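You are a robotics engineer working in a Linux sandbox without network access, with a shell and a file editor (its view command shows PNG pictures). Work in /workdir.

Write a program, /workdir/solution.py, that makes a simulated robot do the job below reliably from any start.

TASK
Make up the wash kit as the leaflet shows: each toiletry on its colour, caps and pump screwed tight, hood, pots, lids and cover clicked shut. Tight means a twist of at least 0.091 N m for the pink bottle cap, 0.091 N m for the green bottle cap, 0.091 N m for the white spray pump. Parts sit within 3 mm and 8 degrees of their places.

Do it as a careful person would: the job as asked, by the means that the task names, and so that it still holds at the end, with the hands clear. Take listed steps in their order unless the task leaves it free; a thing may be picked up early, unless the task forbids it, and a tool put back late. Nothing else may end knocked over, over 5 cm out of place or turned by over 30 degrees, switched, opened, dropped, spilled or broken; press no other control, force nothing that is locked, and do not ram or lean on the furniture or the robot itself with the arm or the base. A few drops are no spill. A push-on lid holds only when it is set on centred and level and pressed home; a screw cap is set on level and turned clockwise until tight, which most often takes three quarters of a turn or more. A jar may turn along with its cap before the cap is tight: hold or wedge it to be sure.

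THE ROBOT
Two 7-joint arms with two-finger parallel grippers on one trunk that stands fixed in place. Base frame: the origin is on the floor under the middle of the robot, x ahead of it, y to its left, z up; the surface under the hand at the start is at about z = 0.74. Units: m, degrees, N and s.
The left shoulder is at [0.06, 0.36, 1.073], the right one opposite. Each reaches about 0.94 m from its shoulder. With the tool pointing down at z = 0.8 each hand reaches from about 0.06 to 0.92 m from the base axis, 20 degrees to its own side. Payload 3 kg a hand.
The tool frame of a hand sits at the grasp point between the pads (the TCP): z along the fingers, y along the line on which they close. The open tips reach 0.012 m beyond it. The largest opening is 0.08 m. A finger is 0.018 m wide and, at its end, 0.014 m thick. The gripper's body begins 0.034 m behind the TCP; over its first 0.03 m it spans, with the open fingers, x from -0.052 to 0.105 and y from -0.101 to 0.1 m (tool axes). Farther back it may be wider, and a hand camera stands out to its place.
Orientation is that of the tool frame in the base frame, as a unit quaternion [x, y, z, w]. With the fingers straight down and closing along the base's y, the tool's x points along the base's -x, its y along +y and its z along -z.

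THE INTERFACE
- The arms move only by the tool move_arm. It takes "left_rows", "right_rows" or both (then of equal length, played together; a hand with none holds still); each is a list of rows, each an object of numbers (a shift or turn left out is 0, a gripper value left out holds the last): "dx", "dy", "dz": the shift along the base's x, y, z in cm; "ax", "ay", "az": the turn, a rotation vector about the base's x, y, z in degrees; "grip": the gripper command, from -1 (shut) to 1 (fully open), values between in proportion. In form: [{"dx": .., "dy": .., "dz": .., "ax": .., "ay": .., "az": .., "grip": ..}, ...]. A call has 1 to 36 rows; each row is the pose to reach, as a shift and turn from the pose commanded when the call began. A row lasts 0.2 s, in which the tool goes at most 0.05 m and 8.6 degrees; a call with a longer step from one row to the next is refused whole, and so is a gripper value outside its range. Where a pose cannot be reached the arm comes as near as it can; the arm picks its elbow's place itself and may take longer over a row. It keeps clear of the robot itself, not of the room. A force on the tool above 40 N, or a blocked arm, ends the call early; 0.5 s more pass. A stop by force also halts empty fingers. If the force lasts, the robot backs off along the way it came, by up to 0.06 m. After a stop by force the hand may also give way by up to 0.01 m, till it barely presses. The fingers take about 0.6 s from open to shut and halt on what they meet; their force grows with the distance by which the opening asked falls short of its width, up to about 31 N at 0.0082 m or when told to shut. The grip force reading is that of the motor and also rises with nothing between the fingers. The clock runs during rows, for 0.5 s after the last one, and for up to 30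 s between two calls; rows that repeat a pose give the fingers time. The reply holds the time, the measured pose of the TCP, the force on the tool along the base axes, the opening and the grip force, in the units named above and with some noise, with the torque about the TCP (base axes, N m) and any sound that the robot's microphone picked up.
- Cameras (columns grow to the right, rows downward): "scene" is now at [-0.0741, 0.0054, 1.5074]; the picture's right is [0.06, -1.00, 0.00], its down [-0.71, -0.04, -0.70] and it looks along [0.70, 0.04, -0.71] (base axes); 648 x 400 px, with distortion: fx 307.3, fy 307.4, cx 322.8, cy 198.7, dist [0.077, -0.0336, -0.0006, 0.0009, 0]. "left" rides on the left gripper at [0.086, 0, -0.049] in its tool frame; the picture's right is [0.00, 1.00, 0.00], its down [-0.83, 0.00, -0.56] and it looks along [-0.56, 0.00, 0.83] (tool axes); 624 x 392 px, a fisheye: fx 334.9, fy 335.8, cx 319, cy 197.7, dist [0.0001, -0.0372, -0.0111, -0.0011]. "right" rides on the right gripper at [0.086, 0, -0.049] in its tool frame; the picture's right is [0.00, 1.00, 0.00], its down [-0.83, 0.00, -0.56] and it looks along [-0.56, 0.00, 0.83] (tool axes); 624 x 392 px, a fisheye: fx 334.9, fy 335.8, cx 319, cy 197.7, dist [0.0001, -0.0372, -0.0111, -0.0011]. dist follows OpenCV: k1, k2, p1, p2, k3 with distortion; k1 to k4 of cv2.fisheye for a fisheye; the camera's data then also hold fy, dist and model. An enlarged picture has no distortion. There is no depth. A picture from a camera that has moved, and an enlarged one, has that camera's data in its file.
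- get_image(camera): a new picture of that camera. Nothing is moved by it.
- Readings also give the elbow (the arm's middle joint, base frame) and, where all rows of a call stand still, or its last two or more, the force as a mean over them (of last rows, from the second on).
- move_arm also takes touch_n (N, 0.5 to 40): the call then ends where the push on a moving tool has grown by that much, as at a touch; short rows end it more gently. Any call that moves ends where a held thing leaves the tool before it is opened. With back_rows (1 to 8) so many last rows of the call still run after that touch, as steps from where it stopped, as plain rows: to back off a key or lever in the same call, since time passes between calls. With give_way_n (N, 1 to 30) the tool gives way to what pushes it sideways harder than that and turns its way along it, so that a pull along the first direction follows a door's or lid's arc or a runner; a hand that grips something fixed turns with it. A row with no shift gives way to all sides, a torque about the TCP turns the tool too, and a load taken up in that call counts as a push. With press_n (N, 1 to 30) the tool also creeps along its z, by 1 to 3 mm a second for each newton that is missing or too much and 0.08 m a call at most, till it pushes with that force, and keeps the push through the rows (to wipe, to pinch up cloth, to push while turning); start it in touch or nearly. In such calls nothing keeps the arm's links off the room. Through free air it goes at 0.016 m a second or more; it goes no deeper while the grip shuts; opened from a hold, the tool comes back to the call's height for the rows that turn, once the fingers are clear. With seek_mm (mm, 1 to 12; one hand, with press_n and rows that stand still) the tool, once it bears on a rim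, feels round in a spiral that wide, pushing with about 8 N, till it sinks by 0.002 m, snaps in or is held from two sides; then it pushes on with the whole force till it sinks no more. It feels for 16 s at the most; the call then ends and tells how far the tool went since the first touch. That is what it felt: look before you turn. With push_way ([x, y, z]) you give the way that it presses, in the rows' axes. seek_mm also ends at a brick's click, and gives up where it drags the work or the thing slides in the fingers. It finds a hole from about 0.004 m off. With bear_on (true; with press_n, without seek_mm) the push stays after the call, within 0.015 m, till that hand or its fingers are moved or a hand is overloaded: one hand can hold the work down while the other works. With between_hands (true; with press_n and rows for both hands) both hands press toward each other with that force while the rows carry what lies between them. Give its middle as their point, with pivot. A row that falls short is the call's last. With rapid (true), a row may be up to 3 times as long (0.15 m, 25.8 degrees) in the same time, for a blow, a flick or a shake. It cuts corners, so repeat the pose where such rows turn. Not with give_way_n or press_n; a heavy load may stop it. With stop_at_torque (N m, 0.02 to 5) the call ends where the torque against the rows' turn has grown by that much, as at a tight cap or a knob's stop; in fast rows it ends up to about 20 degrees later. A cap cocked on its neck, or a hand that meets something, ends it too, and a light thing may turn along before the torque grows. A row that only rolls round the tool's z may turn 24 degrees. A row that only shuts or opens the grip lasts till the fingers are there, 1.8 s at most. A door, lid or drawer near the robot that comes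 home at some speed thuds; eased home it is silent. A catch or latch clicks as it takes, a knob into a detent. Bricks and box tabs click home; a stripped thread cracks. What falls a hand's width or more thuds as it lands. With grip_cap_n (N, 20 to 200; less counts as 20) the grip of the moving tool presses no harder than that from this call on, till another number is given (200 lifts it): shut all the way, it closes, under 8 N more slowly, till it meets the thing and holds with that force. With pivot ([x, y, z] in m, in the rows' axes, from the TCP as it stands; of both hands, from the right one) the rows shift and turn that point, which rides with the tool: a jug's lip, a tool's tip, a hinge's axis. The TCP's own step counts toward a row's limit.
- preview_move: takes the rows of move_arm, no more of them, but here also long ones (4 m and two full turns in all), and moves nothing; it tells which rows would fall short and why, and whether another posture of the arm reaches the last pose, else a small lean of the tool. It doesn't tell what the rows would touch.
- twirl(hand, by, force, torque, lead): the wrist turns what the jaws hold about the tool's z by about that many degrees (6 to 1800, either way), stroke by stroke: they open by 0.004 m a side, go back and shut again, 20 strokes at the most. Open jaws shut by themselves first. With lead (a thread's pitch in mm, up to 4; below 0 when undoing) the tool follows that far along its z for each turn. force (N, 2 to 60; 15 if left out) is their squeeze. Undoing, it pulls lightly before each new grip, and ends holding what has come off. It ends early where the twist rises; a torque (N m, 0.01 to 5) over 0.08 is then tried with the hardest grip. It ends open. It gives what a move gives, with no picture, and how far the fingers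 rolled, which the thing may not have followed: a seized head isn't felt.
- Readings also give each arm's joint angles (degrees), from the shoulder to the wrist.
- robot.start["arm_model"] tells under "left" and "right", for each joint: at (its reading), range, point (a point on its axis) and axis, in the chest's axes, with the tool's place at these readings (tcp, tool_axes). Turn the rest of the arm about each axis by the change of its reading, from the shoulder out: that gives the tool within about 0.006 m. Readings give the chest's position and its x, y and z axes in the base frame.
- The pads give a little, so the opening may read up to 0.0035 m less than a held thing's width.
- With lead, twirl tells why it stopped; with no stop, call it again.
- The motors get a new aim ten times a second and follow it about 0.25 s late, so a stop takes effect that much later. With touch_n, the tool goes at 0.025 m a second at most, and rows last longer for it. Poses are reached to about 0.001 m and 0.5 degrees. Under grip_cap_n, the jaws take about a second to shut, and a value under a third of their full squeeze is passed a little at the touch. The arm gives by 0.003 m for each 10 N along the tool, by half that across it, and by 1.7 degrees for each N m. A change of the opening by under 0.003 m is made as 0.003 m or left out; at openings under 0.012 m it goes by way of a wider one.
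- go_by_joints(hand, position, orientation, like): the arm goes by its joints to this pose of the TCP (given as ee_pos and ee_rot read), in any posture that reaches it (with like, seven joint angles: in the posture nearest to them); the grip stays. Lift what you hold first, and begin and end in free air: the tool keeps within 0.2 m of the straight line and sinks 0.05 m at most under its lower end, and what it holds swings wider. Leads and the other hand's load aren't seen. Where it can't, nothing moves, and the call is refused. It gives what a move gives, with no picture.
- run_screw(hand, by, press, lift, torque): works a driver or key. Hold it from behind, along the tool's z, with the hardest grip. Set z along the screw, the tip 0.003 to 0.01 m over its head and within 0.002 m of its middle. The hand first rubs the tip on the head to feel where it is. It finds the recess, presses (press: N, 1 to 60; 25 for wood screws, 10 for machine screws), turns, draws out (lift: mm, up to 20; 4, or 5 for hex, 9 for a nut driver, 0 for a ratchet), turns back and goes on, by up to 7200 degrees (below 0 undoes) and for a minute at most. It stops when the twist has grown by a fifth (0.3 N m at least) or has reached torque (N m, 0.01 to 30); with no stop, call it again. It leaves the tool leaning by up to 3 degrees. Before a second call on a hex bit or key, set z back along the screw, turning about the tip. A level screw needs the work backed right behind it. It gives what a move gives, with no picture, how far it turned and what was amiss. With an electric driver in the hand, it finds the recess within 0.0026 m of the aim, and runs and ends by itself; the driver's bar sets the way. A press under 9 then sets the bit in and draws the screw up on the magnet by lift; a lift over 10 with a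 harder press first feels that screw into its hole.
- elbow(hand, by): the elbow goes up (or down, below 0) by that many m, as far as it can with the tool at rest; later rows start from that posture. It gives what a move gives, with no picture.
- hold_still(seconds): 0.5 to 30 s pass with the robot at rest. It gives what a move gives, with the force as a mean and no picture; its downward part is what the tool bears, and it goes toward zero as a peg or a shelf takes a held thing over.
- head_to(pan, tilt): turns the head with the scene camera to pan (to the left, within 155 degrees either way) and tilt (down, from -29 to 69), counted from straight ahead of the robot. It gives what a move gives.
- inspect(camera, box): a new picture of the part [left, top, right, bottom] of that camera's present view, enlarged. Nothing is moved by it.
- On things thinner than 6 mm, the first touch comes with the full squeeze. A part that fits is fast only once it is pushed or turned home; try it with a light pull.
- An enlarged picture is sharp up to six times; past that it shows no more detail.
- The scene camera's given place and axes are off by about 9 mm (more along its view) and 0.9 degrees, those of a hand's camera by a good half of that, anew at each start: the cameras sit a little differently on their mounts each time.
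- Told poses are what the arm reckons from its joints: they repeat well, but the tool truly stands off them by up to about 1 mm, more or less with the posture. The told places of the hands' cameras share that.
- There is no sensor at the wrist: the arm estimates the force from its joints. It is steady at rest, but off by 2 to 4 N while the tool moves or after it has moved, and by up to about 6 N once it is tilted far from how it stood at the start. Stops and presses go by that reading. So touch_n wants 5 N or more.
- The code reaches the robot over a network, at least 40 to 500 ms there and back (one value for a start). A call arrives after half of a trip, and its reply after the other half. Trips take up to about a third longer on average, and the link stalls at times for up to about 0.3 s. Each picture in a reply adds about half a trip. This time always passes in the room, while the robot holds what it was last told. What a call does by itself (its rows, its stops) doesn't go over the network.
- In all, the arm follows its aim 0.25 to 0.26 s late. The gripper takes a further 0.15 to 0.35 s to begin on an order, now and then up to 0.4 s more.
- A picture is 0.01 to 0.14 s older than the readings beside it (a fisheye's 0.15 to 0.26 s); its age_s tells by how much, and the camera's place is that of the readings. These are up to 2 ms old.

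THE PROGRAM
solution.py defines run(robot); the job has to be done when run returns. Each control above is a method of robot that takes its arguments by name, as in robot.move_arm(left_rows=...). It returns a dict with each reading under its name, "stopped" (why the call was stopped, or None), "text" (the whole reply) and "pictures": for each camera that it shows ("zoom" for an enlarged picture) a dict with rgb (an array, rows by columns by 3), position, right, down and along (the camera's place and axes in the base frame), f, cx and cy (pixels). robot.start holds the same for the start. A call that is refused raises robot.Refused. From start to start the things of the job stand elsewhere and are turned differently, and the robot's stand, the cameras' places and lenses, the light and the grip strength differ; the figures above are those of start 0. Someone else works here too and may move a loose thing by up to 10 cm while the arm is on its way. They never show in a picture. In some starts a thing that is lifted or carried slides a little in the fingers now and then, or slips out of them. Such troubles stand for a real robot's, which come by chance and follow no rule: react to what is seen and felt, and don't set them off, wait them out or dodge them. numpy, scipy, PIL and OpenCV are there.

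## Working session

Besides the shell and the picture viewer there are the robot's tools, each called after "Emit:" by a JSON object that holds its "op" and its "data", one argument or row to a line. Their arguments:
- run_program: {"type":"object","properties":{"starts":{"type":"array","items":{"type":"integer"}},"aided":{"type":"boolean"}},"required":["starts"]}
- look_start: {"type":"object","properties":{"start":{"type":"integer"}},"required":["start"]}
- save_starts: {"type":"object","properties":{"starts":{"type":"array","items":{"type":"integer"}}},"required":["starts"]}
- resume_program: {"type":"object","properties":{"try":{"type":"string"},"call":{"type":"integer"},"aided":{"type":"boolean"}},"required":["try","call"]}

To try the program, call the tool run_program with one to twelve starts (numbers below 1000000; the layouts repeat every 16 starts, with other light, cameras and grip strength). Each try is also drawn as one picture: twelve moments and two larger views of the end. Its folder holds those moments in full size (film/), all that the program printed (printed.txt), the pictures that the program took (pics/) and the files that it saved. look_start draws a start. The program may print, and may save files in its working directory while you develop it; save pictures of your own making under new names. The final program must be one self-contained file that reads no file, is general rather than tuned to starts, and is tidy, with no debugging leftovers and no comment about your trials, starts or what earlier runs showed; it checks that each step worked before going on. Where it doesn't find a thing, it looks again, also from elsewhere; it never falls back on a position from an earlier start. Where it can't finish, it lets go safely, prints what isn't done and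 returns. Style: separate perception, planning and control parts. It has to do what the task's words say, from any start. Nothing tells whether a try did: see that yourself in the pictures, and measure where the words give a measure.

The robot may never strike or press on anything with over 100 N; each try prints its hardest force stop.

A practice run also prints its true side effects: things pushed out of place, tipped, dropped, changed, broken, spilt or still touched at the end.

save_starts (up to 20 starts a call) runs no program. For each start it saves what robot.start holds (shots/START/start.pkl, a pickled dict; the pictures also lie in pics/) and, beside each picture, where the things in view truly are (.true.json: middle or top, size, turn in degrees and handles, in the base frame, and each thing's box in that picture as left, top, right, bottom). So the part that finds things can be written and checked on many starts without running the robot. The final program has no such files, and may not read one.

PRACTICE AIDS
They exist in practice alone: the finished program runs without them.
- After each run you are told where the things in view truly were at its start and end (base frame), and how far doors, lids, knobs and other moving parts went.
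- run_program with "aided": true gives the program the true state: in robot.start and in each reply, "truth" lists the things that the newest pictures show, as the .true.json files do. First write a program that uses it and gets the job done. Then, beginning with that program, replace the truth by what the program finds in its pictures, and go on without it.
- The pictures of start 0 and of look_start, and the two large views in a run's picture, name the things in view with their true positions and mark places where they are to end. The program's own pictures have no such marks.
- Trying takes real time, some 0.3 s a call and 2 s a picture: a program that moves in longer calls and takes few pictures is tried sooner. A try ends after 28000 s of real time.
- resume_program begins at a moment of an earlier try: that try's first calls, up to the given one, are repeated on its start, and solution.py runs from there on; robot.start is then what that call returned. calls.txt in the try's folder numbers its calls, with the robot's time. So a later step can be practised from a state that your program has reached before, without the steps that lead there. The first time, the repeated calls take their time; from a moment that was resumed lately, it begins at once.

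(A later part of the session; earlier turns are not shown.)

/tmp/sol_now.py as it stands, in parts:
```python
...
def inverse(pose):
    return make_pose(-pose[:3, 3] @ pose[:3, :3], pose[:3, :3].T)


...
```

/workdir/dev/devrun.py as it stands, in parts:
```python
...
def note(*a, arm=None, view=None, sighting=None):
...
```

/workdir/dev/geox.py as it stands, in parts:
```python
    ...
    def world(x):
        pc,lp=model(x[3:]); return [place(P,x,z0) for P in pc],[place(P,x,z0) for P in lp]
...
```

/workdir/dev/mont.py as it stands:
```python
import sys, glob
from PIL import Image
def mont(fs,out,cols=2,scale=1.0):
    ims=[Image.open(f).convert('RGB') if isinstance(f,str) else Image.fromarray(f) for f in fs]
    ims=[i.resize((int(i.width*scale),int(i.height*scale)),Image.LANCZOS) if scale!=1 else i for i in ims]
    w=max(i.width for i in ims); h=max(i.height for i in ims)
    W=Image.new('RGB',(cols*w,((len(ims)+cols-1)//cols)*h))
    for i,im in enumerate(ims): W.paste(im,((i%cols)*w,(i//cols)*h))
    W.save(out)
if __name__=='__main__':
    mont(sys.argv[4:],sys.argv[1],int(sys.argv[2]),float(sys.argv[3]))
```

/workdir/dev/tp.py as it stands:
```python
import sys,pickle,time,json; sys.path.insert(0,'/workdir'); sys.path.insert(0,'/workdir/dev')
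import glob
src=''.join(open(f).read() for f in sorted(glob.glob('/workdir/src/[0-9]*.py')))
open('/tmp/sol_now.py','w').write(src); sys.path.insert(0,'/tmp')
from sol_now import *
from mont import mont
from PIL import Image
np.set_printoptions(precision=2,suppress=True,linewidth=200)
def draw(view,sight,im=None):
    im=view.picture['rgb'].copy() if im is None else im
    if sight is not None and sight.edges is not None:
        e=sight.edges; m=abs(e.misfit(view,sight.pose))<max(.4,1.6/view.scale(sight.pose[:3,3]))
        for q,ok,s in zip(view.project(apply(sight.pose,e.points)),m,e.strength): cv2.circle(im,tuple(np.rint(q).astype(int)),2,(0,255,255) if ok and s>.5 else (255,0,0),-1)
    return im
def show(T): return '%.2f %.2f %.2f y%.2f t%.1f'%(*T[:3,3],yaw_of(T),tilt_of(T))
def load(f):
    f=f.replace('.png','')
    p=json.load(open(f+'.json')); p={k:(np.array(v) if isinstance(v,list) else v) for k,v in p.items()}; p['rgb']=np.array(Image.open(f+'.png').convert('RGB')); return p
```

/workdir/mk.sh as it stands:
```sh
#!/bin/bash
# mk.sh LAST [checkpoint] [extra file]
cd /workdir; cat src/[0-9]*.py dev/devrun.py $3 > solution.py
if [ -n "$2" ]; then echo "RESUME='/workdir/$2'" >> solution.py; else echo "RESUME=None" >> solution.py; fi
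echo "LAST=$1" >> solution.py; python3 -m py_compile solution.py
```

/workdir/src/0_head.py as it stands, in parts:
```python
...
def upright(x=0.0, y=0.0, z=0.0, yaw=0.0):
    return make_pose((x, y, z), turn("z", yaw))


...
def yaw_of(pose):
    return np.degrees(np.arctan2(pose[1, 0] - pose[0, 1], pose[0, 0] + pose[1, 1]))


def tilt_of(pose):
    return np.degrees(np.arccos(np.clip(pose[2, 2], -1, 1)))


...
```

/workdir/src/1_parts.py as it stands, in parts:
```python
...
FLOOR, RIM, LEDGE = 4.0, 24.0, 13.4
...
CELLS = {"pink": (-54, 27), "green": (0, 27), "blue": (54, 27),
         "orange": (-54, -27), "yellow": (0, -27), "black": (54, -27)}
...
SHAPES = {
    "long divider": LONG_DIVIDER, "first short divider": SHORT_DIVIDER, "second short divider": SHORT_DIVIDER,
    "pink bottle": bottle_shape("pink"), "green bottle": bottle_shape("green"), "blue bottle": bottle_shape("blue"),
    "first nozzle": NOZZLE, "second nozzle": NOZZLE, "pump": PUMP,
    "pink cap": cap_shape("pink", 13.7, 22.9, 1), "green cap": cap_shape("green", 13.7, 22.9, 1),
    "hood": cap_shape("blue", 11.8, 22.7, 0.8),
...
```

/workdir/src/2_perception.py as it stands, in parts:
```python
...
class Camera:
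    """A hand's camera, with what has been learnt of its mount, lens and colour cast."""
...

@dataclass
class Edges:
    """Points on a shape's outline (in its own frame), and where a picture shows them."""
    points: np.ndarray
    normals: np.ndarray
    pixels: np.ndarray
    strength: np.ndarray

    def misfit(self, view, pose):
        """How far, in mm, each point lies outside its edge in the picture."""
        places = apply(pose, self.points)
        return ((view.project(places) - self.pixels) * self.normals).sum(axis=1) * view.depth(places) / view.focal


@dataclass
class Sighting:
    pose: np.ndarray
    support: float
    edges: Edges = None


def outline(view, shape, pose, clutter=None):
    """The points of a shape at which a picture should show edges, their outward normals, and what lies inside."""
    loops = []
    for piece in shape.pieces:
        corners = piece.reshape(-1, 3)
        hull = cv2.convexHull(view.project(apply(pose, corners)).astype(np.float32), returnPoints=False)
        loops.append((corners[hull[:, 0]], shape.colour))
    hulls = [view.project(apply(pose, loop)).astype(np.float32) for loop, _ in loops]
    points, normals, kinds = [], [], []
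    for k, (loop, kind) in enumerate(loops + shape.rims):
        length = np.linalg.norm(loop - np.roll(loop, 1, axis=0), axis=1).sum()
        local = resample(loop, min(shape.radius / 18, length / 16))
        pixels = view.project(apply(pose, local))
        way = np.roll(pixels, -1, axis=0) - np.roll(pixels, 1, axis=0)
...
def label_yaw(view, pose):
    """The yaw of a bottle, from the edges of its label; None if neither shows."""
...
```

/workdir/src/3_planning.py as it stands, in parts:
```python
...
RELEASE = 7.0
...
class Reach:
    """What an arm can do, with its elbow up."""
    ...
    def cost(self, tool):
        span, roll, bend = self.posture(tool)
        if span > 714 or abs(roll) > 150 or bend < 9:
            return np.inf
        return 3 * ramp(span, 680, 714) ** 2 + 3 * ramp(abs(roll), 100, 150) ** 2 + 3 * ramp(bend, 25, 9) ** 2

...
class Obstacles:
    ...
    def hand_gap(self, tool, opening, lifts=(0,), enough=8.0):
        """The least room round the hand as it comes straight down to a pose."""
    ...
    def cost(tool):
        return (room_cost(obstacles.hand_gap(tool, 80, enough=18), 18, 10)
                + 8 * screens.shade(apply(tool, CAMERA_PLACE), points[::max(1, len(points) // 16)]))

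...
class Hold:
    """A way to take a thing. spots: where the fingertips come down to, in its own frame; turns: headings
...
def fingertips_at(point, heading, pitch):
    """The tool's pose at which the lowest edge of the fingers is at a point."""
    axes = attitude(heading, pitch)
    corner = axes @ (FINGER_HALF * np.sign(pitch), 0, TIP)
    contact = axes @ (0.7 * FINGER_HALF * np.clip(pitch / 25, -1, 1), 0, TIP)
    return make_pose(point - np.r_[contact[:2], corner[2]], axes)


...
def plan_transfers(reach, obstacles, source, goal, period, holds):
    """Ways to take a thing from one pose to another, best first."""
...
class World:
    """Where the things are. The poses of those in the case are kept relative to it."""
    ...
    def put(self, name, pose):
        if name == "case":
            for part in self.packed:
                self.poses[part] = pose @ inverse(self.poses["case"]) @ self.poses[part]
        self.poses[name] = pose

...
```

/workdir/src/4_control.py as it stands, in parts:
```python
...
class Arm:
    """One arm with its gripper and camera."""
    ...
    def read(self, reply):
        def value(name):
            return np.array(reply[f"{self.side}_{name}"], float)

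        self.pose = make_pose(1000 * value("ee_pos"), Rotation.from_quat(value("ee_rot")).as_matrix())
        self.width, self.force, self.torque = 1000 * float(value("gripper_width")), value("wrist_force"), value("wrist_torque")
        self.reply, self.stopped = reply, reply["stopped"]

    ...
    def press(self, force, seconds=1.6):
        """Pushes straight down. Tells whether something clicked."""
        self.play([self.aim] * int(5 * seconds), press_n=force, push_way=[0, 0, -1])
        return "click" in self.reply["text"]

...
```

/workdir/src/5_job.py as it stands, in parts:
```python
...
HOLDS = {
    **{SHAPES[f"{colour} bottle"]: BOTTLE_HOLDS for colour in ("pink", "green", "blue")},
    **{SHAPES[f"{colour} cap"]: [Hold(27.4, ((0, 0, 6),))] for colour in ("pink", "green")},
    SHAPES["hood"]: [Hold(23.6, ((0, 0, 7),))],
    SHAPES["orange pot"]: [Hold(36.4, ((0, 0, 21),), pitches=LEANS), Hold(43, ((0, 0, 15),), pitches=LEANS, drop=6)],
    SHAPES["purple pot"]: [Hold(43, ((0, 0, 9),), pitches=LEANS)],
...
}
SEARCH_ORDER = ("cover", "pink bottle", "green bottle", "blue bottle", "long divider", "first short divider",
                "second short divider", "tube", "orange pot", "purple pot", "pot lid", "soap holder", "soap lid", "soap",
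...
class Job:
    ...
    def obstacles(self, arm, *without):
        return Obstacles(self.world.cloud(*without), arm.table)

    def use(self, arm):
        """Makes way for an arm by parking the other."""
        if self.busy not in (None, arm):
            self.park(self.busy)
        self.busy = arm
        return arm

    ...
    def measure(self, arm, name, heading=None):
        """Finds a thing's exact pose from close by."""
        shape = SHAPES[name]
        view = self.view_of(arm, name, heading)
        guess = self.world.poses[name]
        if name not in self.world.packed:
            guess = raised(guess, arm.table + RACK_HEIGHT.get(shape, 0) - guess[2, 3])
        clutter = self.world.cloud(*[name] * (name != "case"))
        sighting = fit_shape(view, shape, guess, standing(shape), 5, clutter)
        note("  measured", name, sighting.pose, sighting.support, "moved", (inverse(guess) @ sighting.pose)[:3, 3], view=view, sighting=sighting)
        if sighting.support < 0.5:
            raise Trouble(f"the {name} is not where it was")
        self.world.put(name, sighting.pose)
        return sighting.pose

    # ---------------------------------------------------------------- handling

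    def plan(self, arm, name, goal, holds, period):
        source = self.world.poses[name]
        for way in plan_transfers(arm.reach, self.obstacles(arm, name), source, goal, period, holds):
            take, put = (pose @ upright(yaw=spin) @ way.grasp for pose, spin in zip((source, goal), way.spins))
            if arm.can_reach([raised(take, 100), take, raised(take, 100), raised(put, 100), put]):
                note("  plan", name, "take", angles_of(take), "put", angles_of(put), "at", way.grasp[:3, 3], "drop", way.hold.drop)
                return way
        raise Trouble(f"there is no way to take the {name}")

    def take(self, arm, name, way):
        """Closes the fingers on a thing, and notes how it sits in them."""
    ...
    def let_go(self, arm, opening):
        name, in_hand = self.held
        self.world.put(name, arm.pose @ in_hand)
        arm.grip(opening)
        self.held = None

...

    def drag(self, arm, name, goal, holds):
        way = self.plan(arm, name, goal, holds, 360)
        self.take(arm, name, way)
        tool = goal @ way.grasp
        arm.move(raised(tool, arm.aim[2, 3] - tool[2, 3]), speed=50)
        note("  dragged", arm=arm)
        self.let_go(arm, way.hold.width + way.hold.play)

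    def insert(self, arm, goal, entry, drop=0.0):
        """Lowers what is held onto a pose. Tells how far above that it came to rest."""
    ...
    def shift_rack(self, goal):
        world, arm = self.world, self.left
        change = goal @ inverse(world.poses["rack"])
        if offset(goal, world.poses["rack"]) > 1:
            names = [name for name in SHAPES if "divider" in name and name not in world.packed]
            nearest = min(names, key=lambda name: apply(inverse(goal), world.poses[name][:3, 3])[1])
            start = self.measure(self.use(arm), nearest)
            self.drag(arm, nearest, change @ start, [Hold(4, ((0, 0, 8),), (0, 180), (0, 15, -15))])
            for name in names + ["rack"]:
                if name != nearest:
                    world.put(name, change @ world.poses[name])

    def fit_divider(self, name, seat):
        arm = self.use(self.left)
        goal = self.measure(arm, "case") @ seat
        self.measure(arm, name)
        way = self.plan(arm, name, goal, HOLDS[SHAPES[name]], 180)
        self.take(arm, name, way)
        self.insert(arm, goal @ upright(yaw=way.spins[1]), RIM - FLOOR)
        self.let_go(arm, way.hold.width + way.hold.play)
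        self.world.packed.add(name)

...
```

View /workdir/runs/016_start1/film.png

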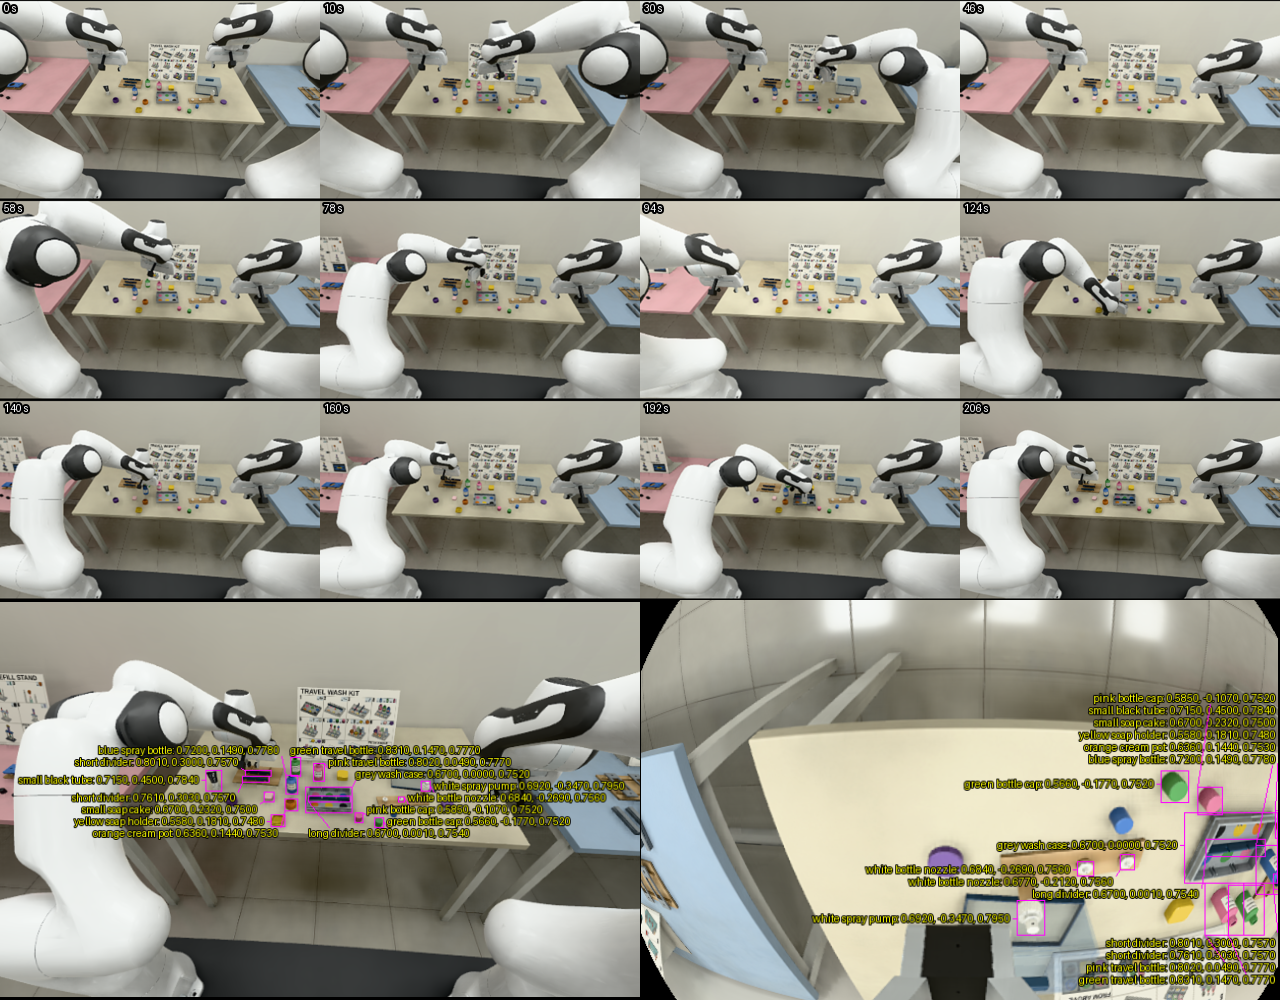

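View /workdir/pics/leaf0.png

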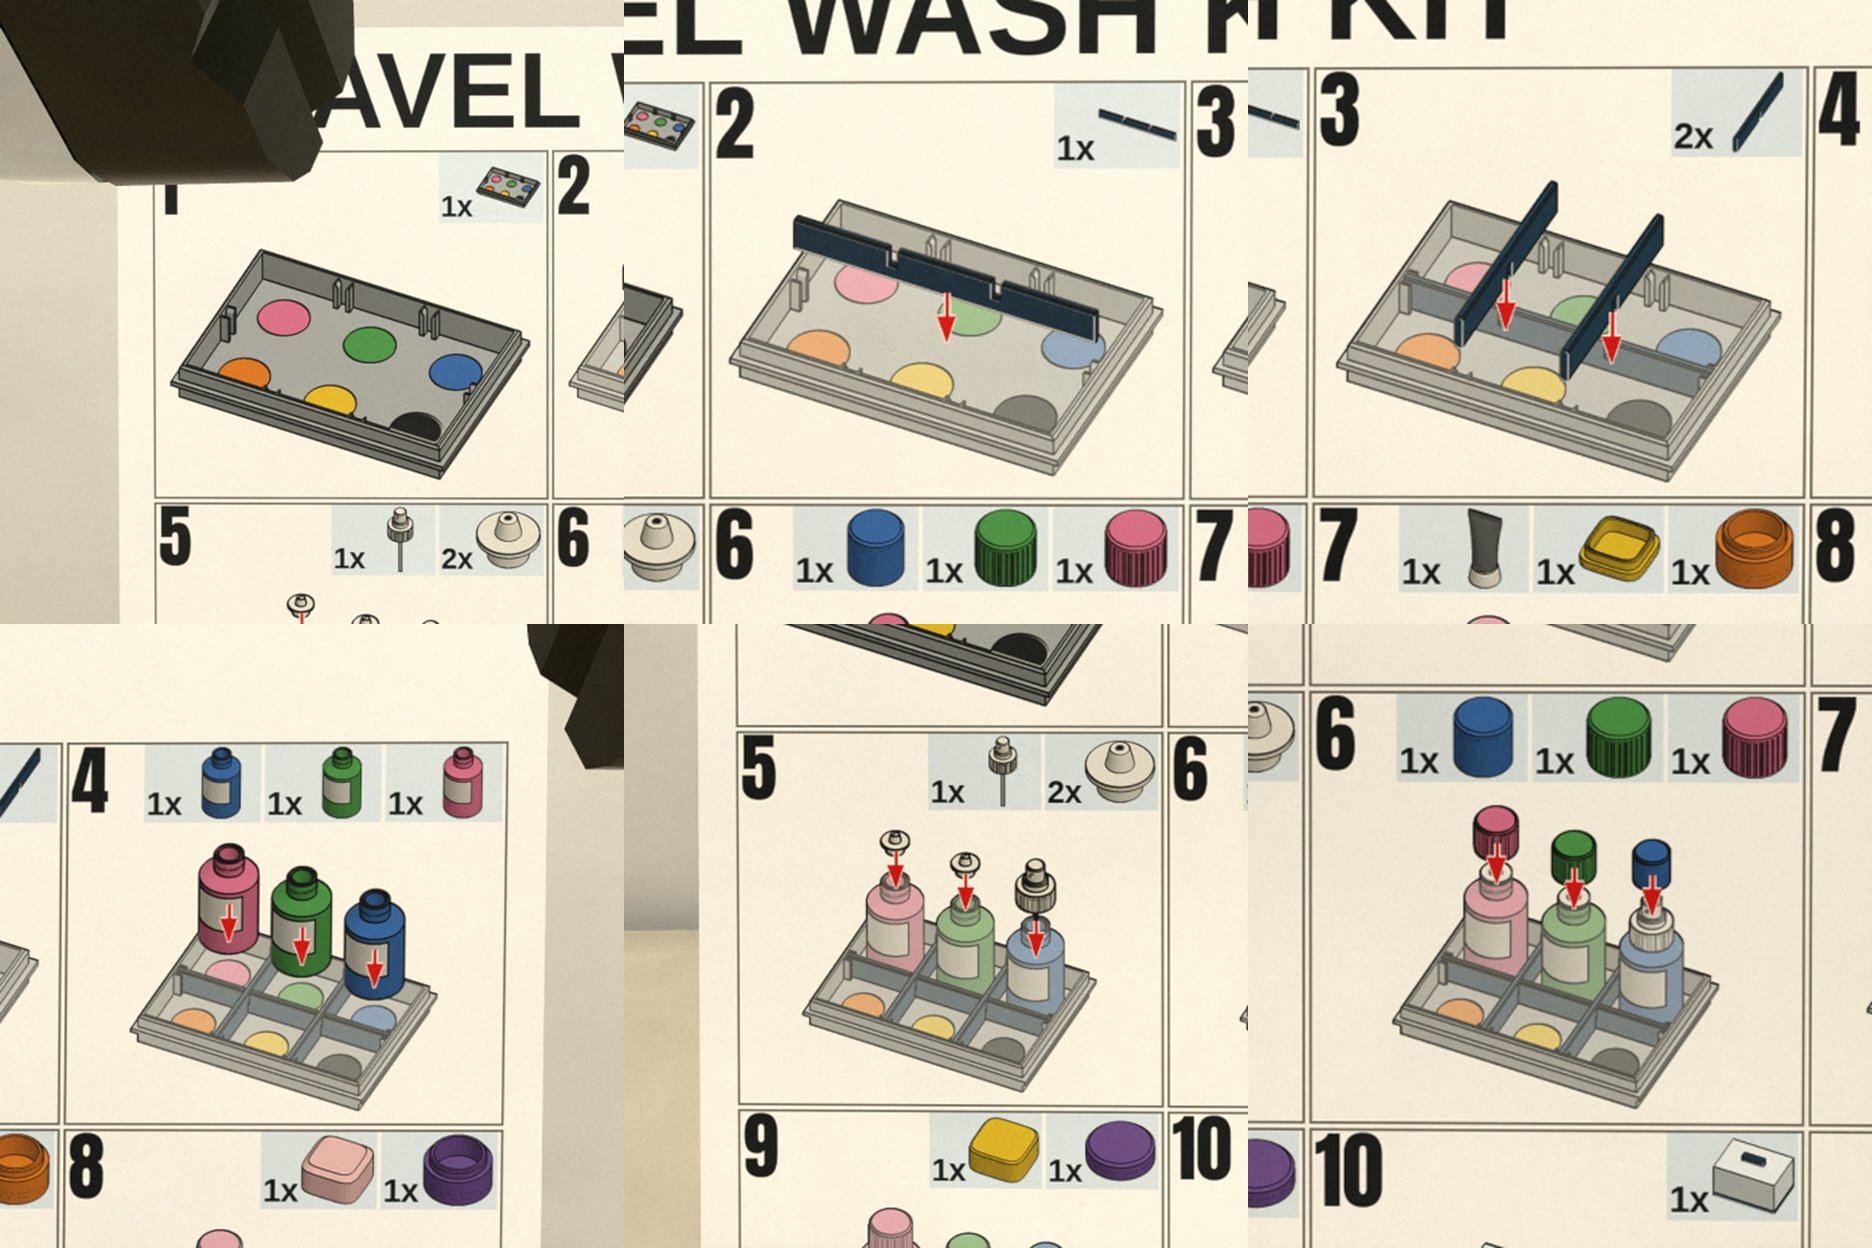

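```bash
cd /workdir; python3 dev/mont.py /tmp/m.png 4 0.6 runs/016_start1/fit*.jpg
```

```text
(no output)
```

View /tmp/m.png

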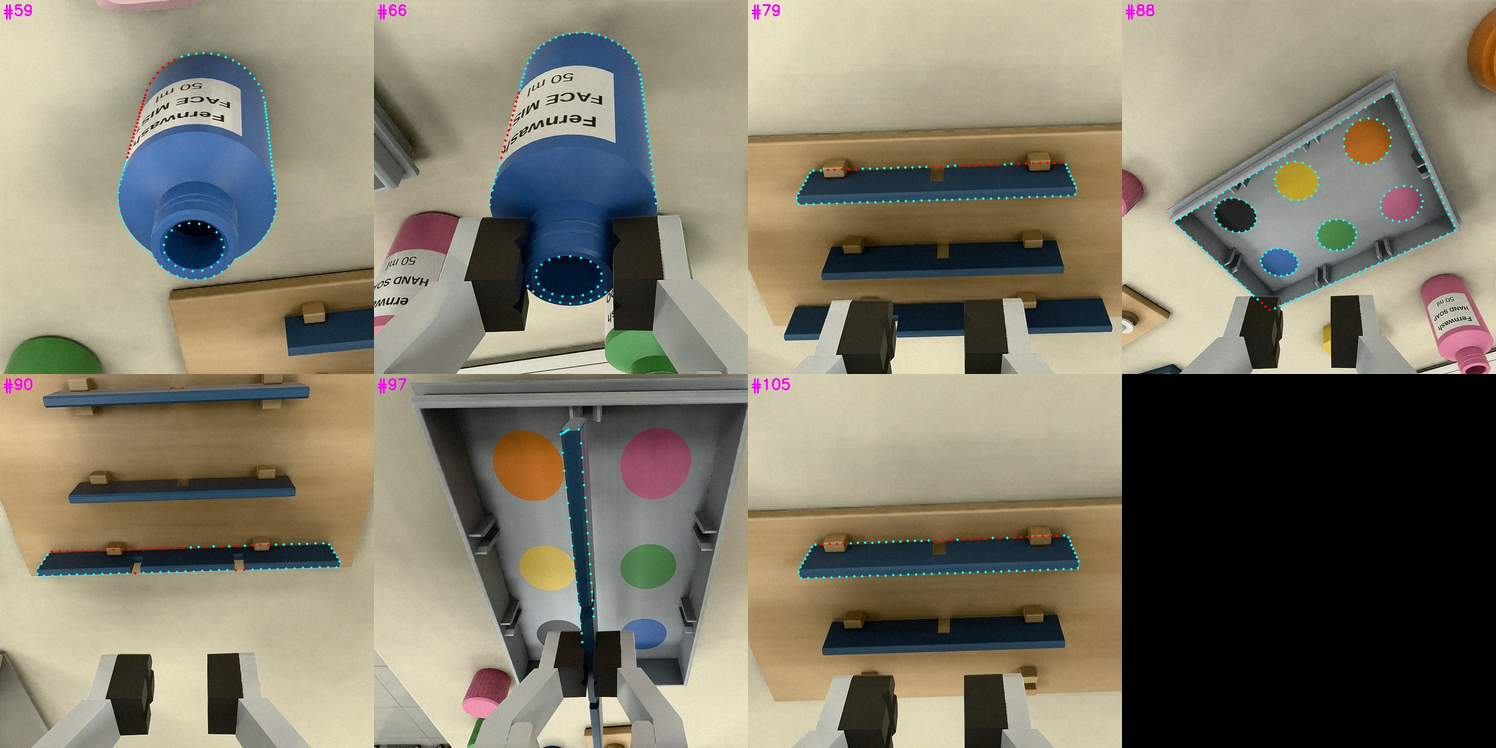

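View /workdir/pics/leaf1.png

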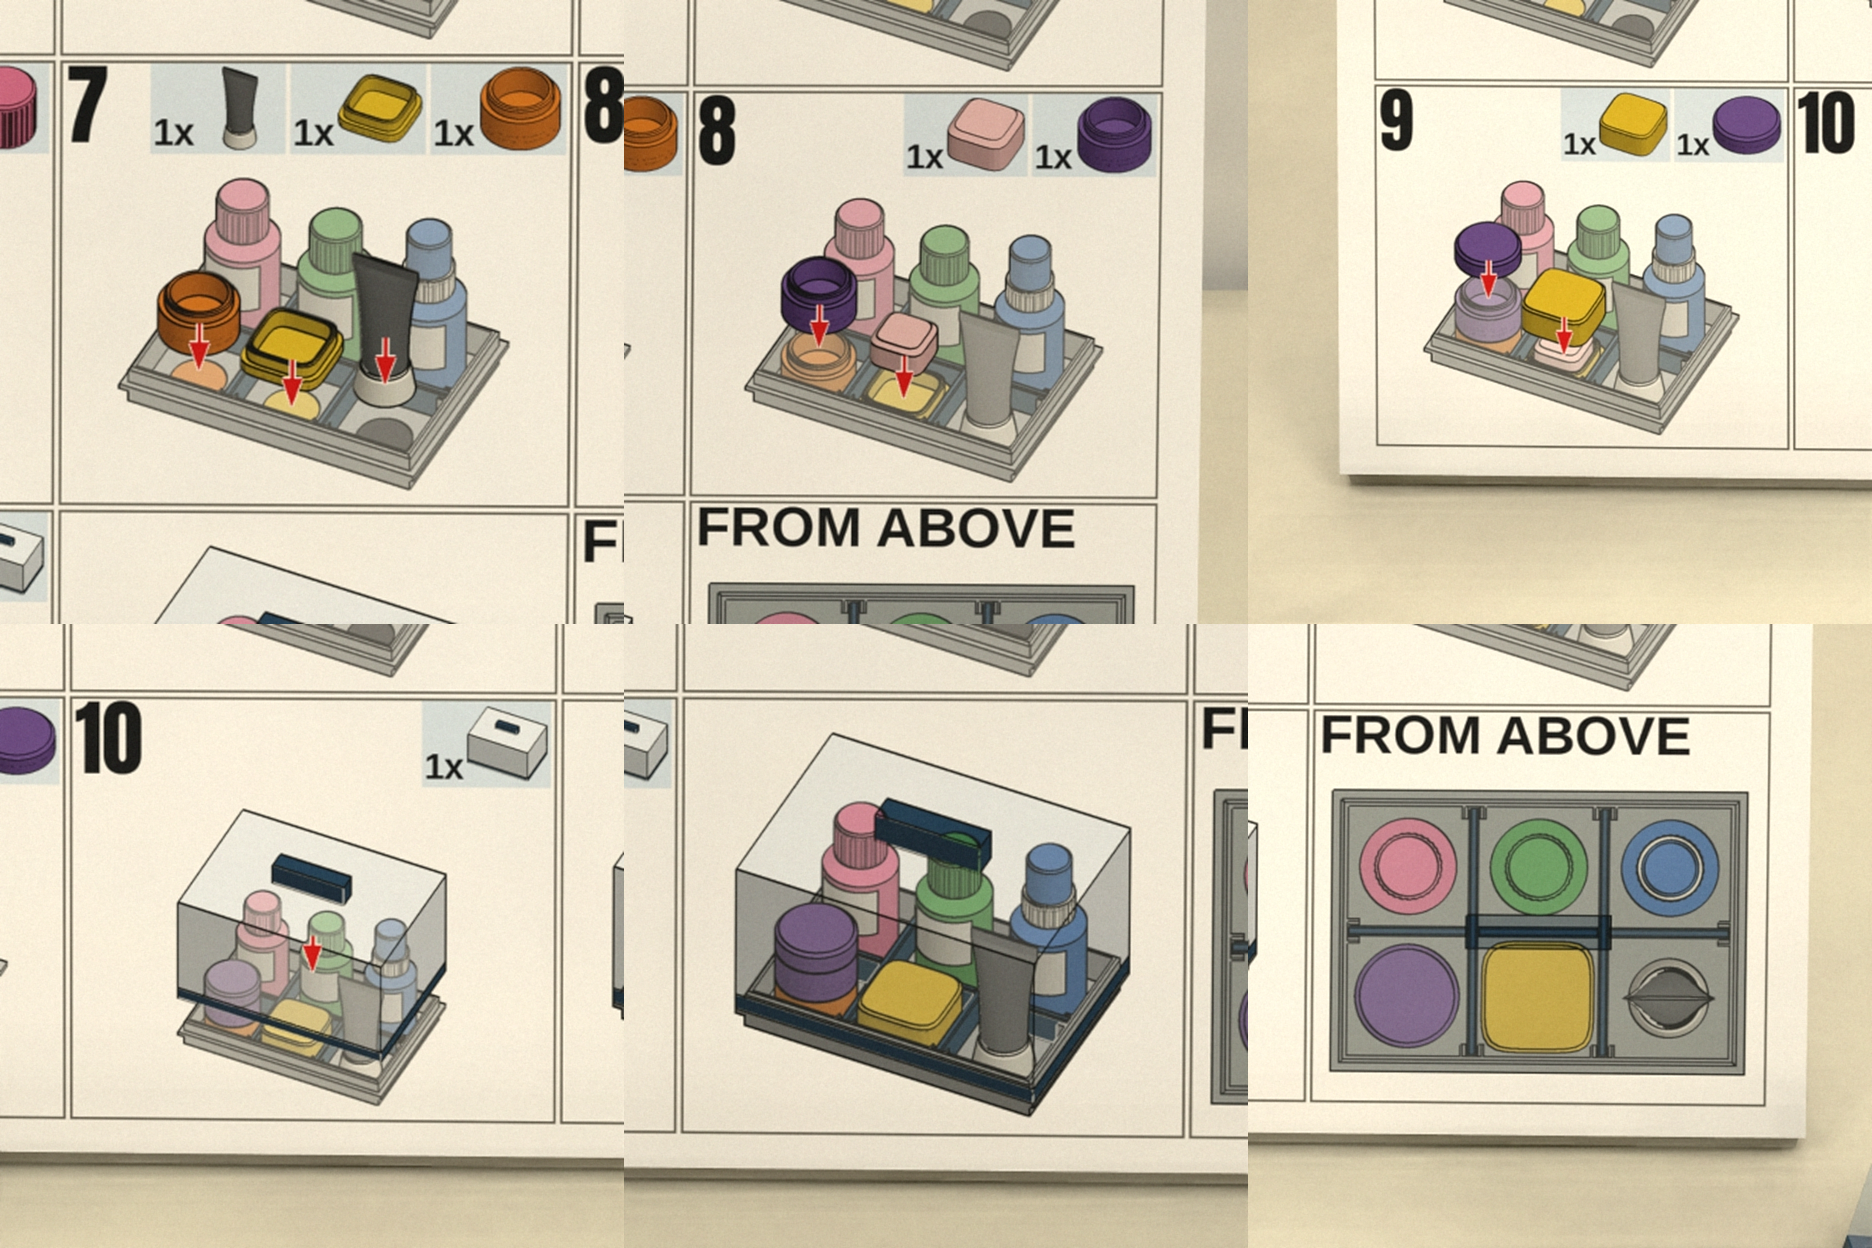

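```bash
cd /workdir; cat > dev/ck.py <<'E'
from tp import *
class FakeRobot:
    start=None; Refused=Exception
def loadjob(path):
    import sol_now, sys, types
    m=types.ModuleType('<run_path>'); m.__dict__.update(sol_now.__dict__); sys.modules['<run_path>']=m
    d,k,n=pickle.load(open(path,'rb'))
    job = Job.__new__(Job); job.__dict__.update(d)
    for side in ('left', 'right'):
        arm = Arm.__new__(Arm); arm.__dict__.update(d[side]); arm.reach = Reach(1 if side == 'left' else -1)
        arm.camera = Camera.__new__(Camera); arm.camera.__dict__.update(d[side]['camera']); setattr(job, side, arm)
    job.world = World(); job.world.__dict__.update(d['world'])
    return job
E
cat > /tmp/a.py <<'E'
import sys; sys.path.insert(0,'/workdir/dev')
from ck import *
j=loadjob('/workdir/runs/016_start1/ck03.pkl')
for n,p in j.world.poses.items(): print(n,show(p))
n='first short divider'; src=j.world.poses[n]; goal=j.rack_home@inverse(j.world.poses['rack'])@src
ob=j.obstacles(j.left,n)
for h in (0,180):
  for p in (0,15,-15):
    g=fingertips_at(np.array((0,0,8.)),h,p)
    print(h,p,[(round(j.left.reach.cost(x@g),1),round(ob.hand_gap(x@g,20,(0,12,25)),1)) for x in (src,goal)])
E
python3 /tmp/a.py
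```

```text
case 670.28 0.69 738.99 y-90.00 t0.4
cover 810.08 -337.87 739.10 y-97.52 t0.0
pink bottle 801.66 49.78 738.97 y-90.00 t0.0
green bottle 830.45 147.30 738.94 y-90.00 t0.0
blue bottle 720.54 149.45 738.65 y-30.17 t0.3
long divider 670.53 0.90 742.74 y-89.84 t0.4
first short divider 760.90 303.24 746.80 y-93.08 t0.0
second short divider 800.61 301.66 746.94 y-93.27 t0.0
tube 716.12 451.10 739.05 y-81.10 t0.0
orange pot 635.57 144.70 739.04 y-90.00 t0.0
purple pot 641.01 369.17 739.03 y-90.00 t0.0
pot lid 677.81 -440.62 738.96 y-90.00 t0.0
soap holder 558.11 181.30 739.09 y-90.76 t0.0
soap lid 813.57 -50.80 739.09 y-90.81 t0.0
soap 669.47 233.00 739.01 y-94.97 t0.0
pump 691.71 -345.85 751.12 y-90.00 t0.0
pink cap 584.53 -106.53 739.14 y-90.00 t0.0
green cap 565.57 -176.19 739.06 y-90.00 t0.0
hood 613.51 -236.45 739.03 y-90.00 t0.0
first nozzle 676.69 -210.73 747.08 y-90.00 t0.0
second nozzle 683.56 -267.93 747.11 y-90.00 t0.0
rack 801.11 301.43 739.08 y-93.04 t0.0
stand 684.47 -279.24 739.09 y-83.79 t0.0
0 0 [(np.float64(0.0), 8.0), (np.float64(0.0), np.float64(-5.9))]
0 15 [(np.float64(0.0), 8.0), (np.float64(0.0), np.float64(-5.0))]
0 -15 [(np.float64(0.0), 8.0), (np.float64(0.0), np.float64(-4.9))]
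180 0 [(np.float64(1.6), 8.0), (np.float64(1.6), np.float64(-5.9))]
180 15 [(inf, 8.0), (inf, np.float64(-4.9))]
180 -15 [(np.float64(0.4), 8.0), (np.float64(0.6), np.float64(-5.0))]
```

```bash
cd /workdir; python3 - <<'E'
import re
s=open('src/0_head.py').read()
s=s.replace('''def tilt_of(pose):''','''def righted(pose):
    return upright(*pose[:3, 3], yaw_of(pose))


def tilt_of(pose):''')
open('src/0_head.py','w').write(s)
s=open('src/5_job.py').read()
s=s.replace('''    def plan(self, arm, name, goal, holds, period):
        source = self.world.poses[name]
        for way in plan_transfers(arm.reach, self.obstacles(arm, name), source''','''    def plan(self, arm, name, goal, holds, period, riders=()):
        source = self.world.poses[name]
        for way in plan_transfers(arm.reach, self.obstacles(arm, name, *riders), source''')
s=s.replace('''    def drag(self, arm, name, goal, holds):
        way = self.plan(arm, name, goal, holds, 360)''','''    def drag(self, arm, name, goal, holds, riders=()):
        way = self.plan(arm, name, goal, holds, 360, riders)''')
s=s.replace('''[Hold(4, ((0, 0, 8),), (0, 180), (0, 15, -15))])''','''[Hold(4, ((0, 0, 8),), (0, 180), (0, 15, -15))], names)''')
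s=s.replace("self.world.put(name, arm.pose @ in_hand)","self.world.put(name, righted(arm.pose @ in_hand))")
s=s.replace("        guess = self.world.poses[name]\n","        guess = righted(self.world.poses[name])\n")
s=s.replace('''        self.world.put(name, sighting.pose)
        return sighting.pose
''','''        pose = righted(sighting.pose)
        if "bottle" in name:
            yaw = label_yaw(view, pose)
            note("  label", yaw)
            if yaw is not None:
                pose = upright(*pose[:3, 3], yaw)
        self.world.put(name, pose)
        return pose
''')
a=s.index("    def fit_divider(")
s=s[:a]+'''    def fit(self, name):
        fitting, shape = FITTINGS[name], SHAPES[name]
        arm = self.use(self.left if self.world.poses[name][1, 3] > 0 else self.right)
        base = self.measure(arm, fitting.base)
        goal = upright(*base[:3, 3], yaw_of(base if SHAPES[fitting.base].period else self.world.poses["case"])) @ fitting.seat
        self.measure(arm, name)
        way = self.plan(arm, name, goal, HOLDS[shape], 360 if "bottle" in name else shape.period)
        self.take(arm, name, way)
        goal = goal @ upright(yaw=way.spins[1])
        self.insert(arm, goal, fitting.entry, way.hold.drop)
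        if fitting.kind == "push":
            for force in (12, 20, 28):
                clicked = arm.press(force)
                note("  pressed", force, (arm.pose @ self.held[1] - goal)[:3, 3], arm=arm)
                if clicked:
                    break
        if fitting.kind == "screw":
            return
        self.let_go(arm, way.hold.width + RELEASE)
        self.world.put(name, goal)
        self.world.packed.add(name)

    def steps(self):
        steps = [lambda name=name: self.fit(name) for name in FITTINGS]
        return [self.survey, self.arrange, steps[0], lambda: self.shift_rack(self.rack_home)] + steps[1:]
'''
s=s.replace('''SEARCH_ORDER =''','''

@dataclass
class Fitting:
    """How a part goes onto its base. entry: how far above its seat it first has to be in line."""
    base: str
    seat: np.ndarray
    entry: float
    kind: str = "set"


def in_cell(colour):
    return Fitting("case", upright(*CELLS[colour], FLOOR), RIM - FLOOR)


FITTINGS = {
    "long divider": Fitting("case", upright(z=FLOOR), RIM - FLOOR),
    "first short divider": Fitting("case", upright(-27, 0, FLOOR, 90), RIM - FLOOR),
    "second short divider": Fitting("case", upright(27, 0, FLOOR, 90), RIM - FLOOR),
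    "pink bottle": in_cell("pink"), "green bottle": in_cell("green"), "blue bottle": in_cell("blue"),
    "first nozzle": Fitting("pink bottle", upright(z=66.7), 8, "push"),
    "second nozzle": Fitting("green bottle", upright(z=66.7), 8, "push"),
    "pump": Fitting("blue bottle", upright(z=9.5), 66, "screw"),
    "pink cap": Fitting("pink bottle", upright(z=63), 20, "screw"),
    "green cap": Fitting("green bottle", upright(z=63), 20, "screw"),
    "hood": Fitting("pump", upright(z=68.4), 18, "push"),
    "orange pot": in_cell("orange"), "soap holder": in_cell("yellow"), "tube": in_cell("black"),
    "soap": Fitting("soap holder", upright(z=2), 14),
    "purple pot": Fitting("orange pot", upright(z=20.3), 6, "push"),
    "pot lid": Fitting("purple pot", upright(z=20.3), 6, "push"),
    "soap lid": Fitting("soap holder", upright(z=8.3), 15, "push"),
    "cover": Fitting("case", upright(z=LEDGE), 92, "push"),
}
SEARCH_ORDER =''')
open('src/5_job.py','w').write(s)
E
./mk.sh 12 runs/016_start1/ck03.pkl
```

```text
(no output)
```

Emit:
{"op": "resume_program", "data": {
  "try": "runs/016_start1",
  "call": 103
}}

```text
start 1: the program ran to its end; ended at 251 s after 29 calls; force stops 0; side effects: none; picture: runs/017_start1/film.png
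truly, at the start (base frame, m): grey wash case middle [0.697, -0.019, 0.752], turned -86.0 degrees; long divider middle [0.896, 0.296, 0.757], turned -93.0 degrees; short divider middle [0.856, 0.298, 0.757], turned -93.0 degrees; short divider middle [0.816, 0.3, 0.757], turned -93.0 degrees; pink travel bottle middle [0.802, 0.049, 0.777], turned -90.0 degrees; white bottle nozzle middle [0.677, -0.212, 0.756], turned -84.0 degrees; green travel bottle middle [0.831, 0.147, 0.777], turned -74.0 degrees; white bottle nozzle middle [0.684, -0.269, 0.756], turned -84.0 degrees; blue spray bottle middle [0.726, 0.236, 0.777], turned -83.0 degrees; orange cream pot middle [0.636, 0.144, 0.753], turned -81.0 degrees; yellow soap holder middle [0.558, 0.181, 0.748], turned -90.0 degrees; small soap cake middle [0.67, 0.232, 0.75], turned -96.0 degrees; small black tube middle [0.715, 0.45, 0.784], turned -74.0 degrees; pink bottle cap middle [0.585, -0.107, 0.752], turned -128.0 degrees; green bottle cap middle [0.566, -0.177, 0.752], turned -75.0 degrees; white spray pump middle [0.692, -0.347, 0.795], turned -84.0 degrees
truly, at the end (base frame, m): grey wash case middle [0.67, 0.0, 0.752], turned -90.0 degrees; long divider middle [0.67, 0.001, 0.753], turned -90.0 degrees; short divider middle [0.855, 0.298, 0.757], turned -93.0 degrees; short divider middle [0.672, 0.027, 0.764], turned 0.0 degrees; pink travel bottle middle [0.802, 0.049, 0.777], turned -90.0 degrees; white bottle nozzle middle [0.677, -0.212, 0.756], turned -84.0 degrees; green travel bottle middle [0.831, 0.147, 0.777], turned -74.0 degrees; white bottle nozzle middle [0.684, -0.269, 0.756], turned -84.0 degrees; blue spray bottle middle [0.72, 0.149, 0.778], turned -83.0 degrees; orange cream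 pot middle [0.636, 0.144, 0.753], turned -81.0 degrees; yellow soap holder middle [0.558, 0.181, 0.748], turned -90.0 degrees; small soap cake middle [0.67, 0.232, 0.75], turned -96.0 degrees; small black tube middle [0.715, 0.45, 0.784], turned -74.0 degrees; pink bottle cap middle [0.585, -0.107, 0.752], turned -128.0 degrees; green bottle cap middle [0.566, -0.177, 0.752], turned -75.0 degrees; white spray pump middle [0.692, -0.347, 0.795], turned -84.0 degrees
#105   measured first short divider (760.5 304.0 746.9 y-93.1 t0.0) 0.76 moved [-0.7 -0.5 -0.3]
#106   plan first short divider take [-93.1 -0.0 0.0] put [-93.1 -0.0 0.0] at [0.0 0.0 21.0] drop 0.00
#110   took first short divider error [-0.9 -0.5 -0.5] | w3.5 f[0.4 0.6 1.0] tq[-0.07  0.07 -0.05] 
#111   dragged | w3.5 f[-0.2 0.4 1.7] tq[-0.19  0.15 -0.1 ] 
== step 3 done; resume 4 at call 112 cpu 0
#114   measured case (670.1 0.8 739.1 y-89.8 t0.0) 0.98 moved [-0.2 -0.1 -0.1]
#116   measured first short divider (815.4 303.0 747.0 y-93.2 t0.0) 0.86 moved [-1.1 -0.5 -0.2]
#117   plan first short divider take [-93.2 -0.0 0.0] put [0.2 -0.0 0.0] at [-20.0 0.0 21.0] drop 0.00
#121   took first short divider error [0.6 -0.0 -0.4] | w3.0 f[0.5 0.9 1.2] tq[ 0.    0.04 -0.05] 
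#123   in hand first short divider 0.76 shift [-1.2 -0.1 -0.1] [0.1 -0.0 0.2]
#126   over [-0.2 0.1 23.0] [-0.0 0.1 0.2]
#127   lowered [1.0 -0.6 19.4] [-0.1 -0.3 0.3] | w3.0 f[-0.1 0.1 0.6] tq[ 0.02  0.05 -0.07] ['touch']
== step 4 done; resume 5 at call 128 cpu 0
#130   measured case (670.0 0.6 739.0 y-89.8 t0.0) 0.98 moved [0.3 -0.2 -0.3]
#132   measured second short divider (854.9 298.5 746.7 y-93.3 t0.0) 0.75 moved [0.3 -0.6 -0.5]
Traceback (most recent call last):
  File "solution.py", line 1416, in run
    try: step()
         ~~~~^^
  File "solution.py", line 1354, in <lambda>
    steps = [lambda name=name: self.fit(name) for name in FITTINGS]
                               ~~~~~~~~^^^^^^
  File "solution.py", line 1337, in fit
    way = self.plan(arm, name, goal, HOLDS[shape], 360 if "bottle" in name else shape.period)
  File "solution.py", line 1236, in plan
    raise Trouble(f"there is no way to take the {name}")
<run_path>.Trouble: there is no way to take the second short divider
```

```bash
cd /workdir; python3 dev/mont.py /tmp/m.png 3 1 runs/017_start1/fit0116.jpg runs/017_start1/fit0123.jpg runs/017_start1/fit0130.jpg
```

```text
(no output)
```

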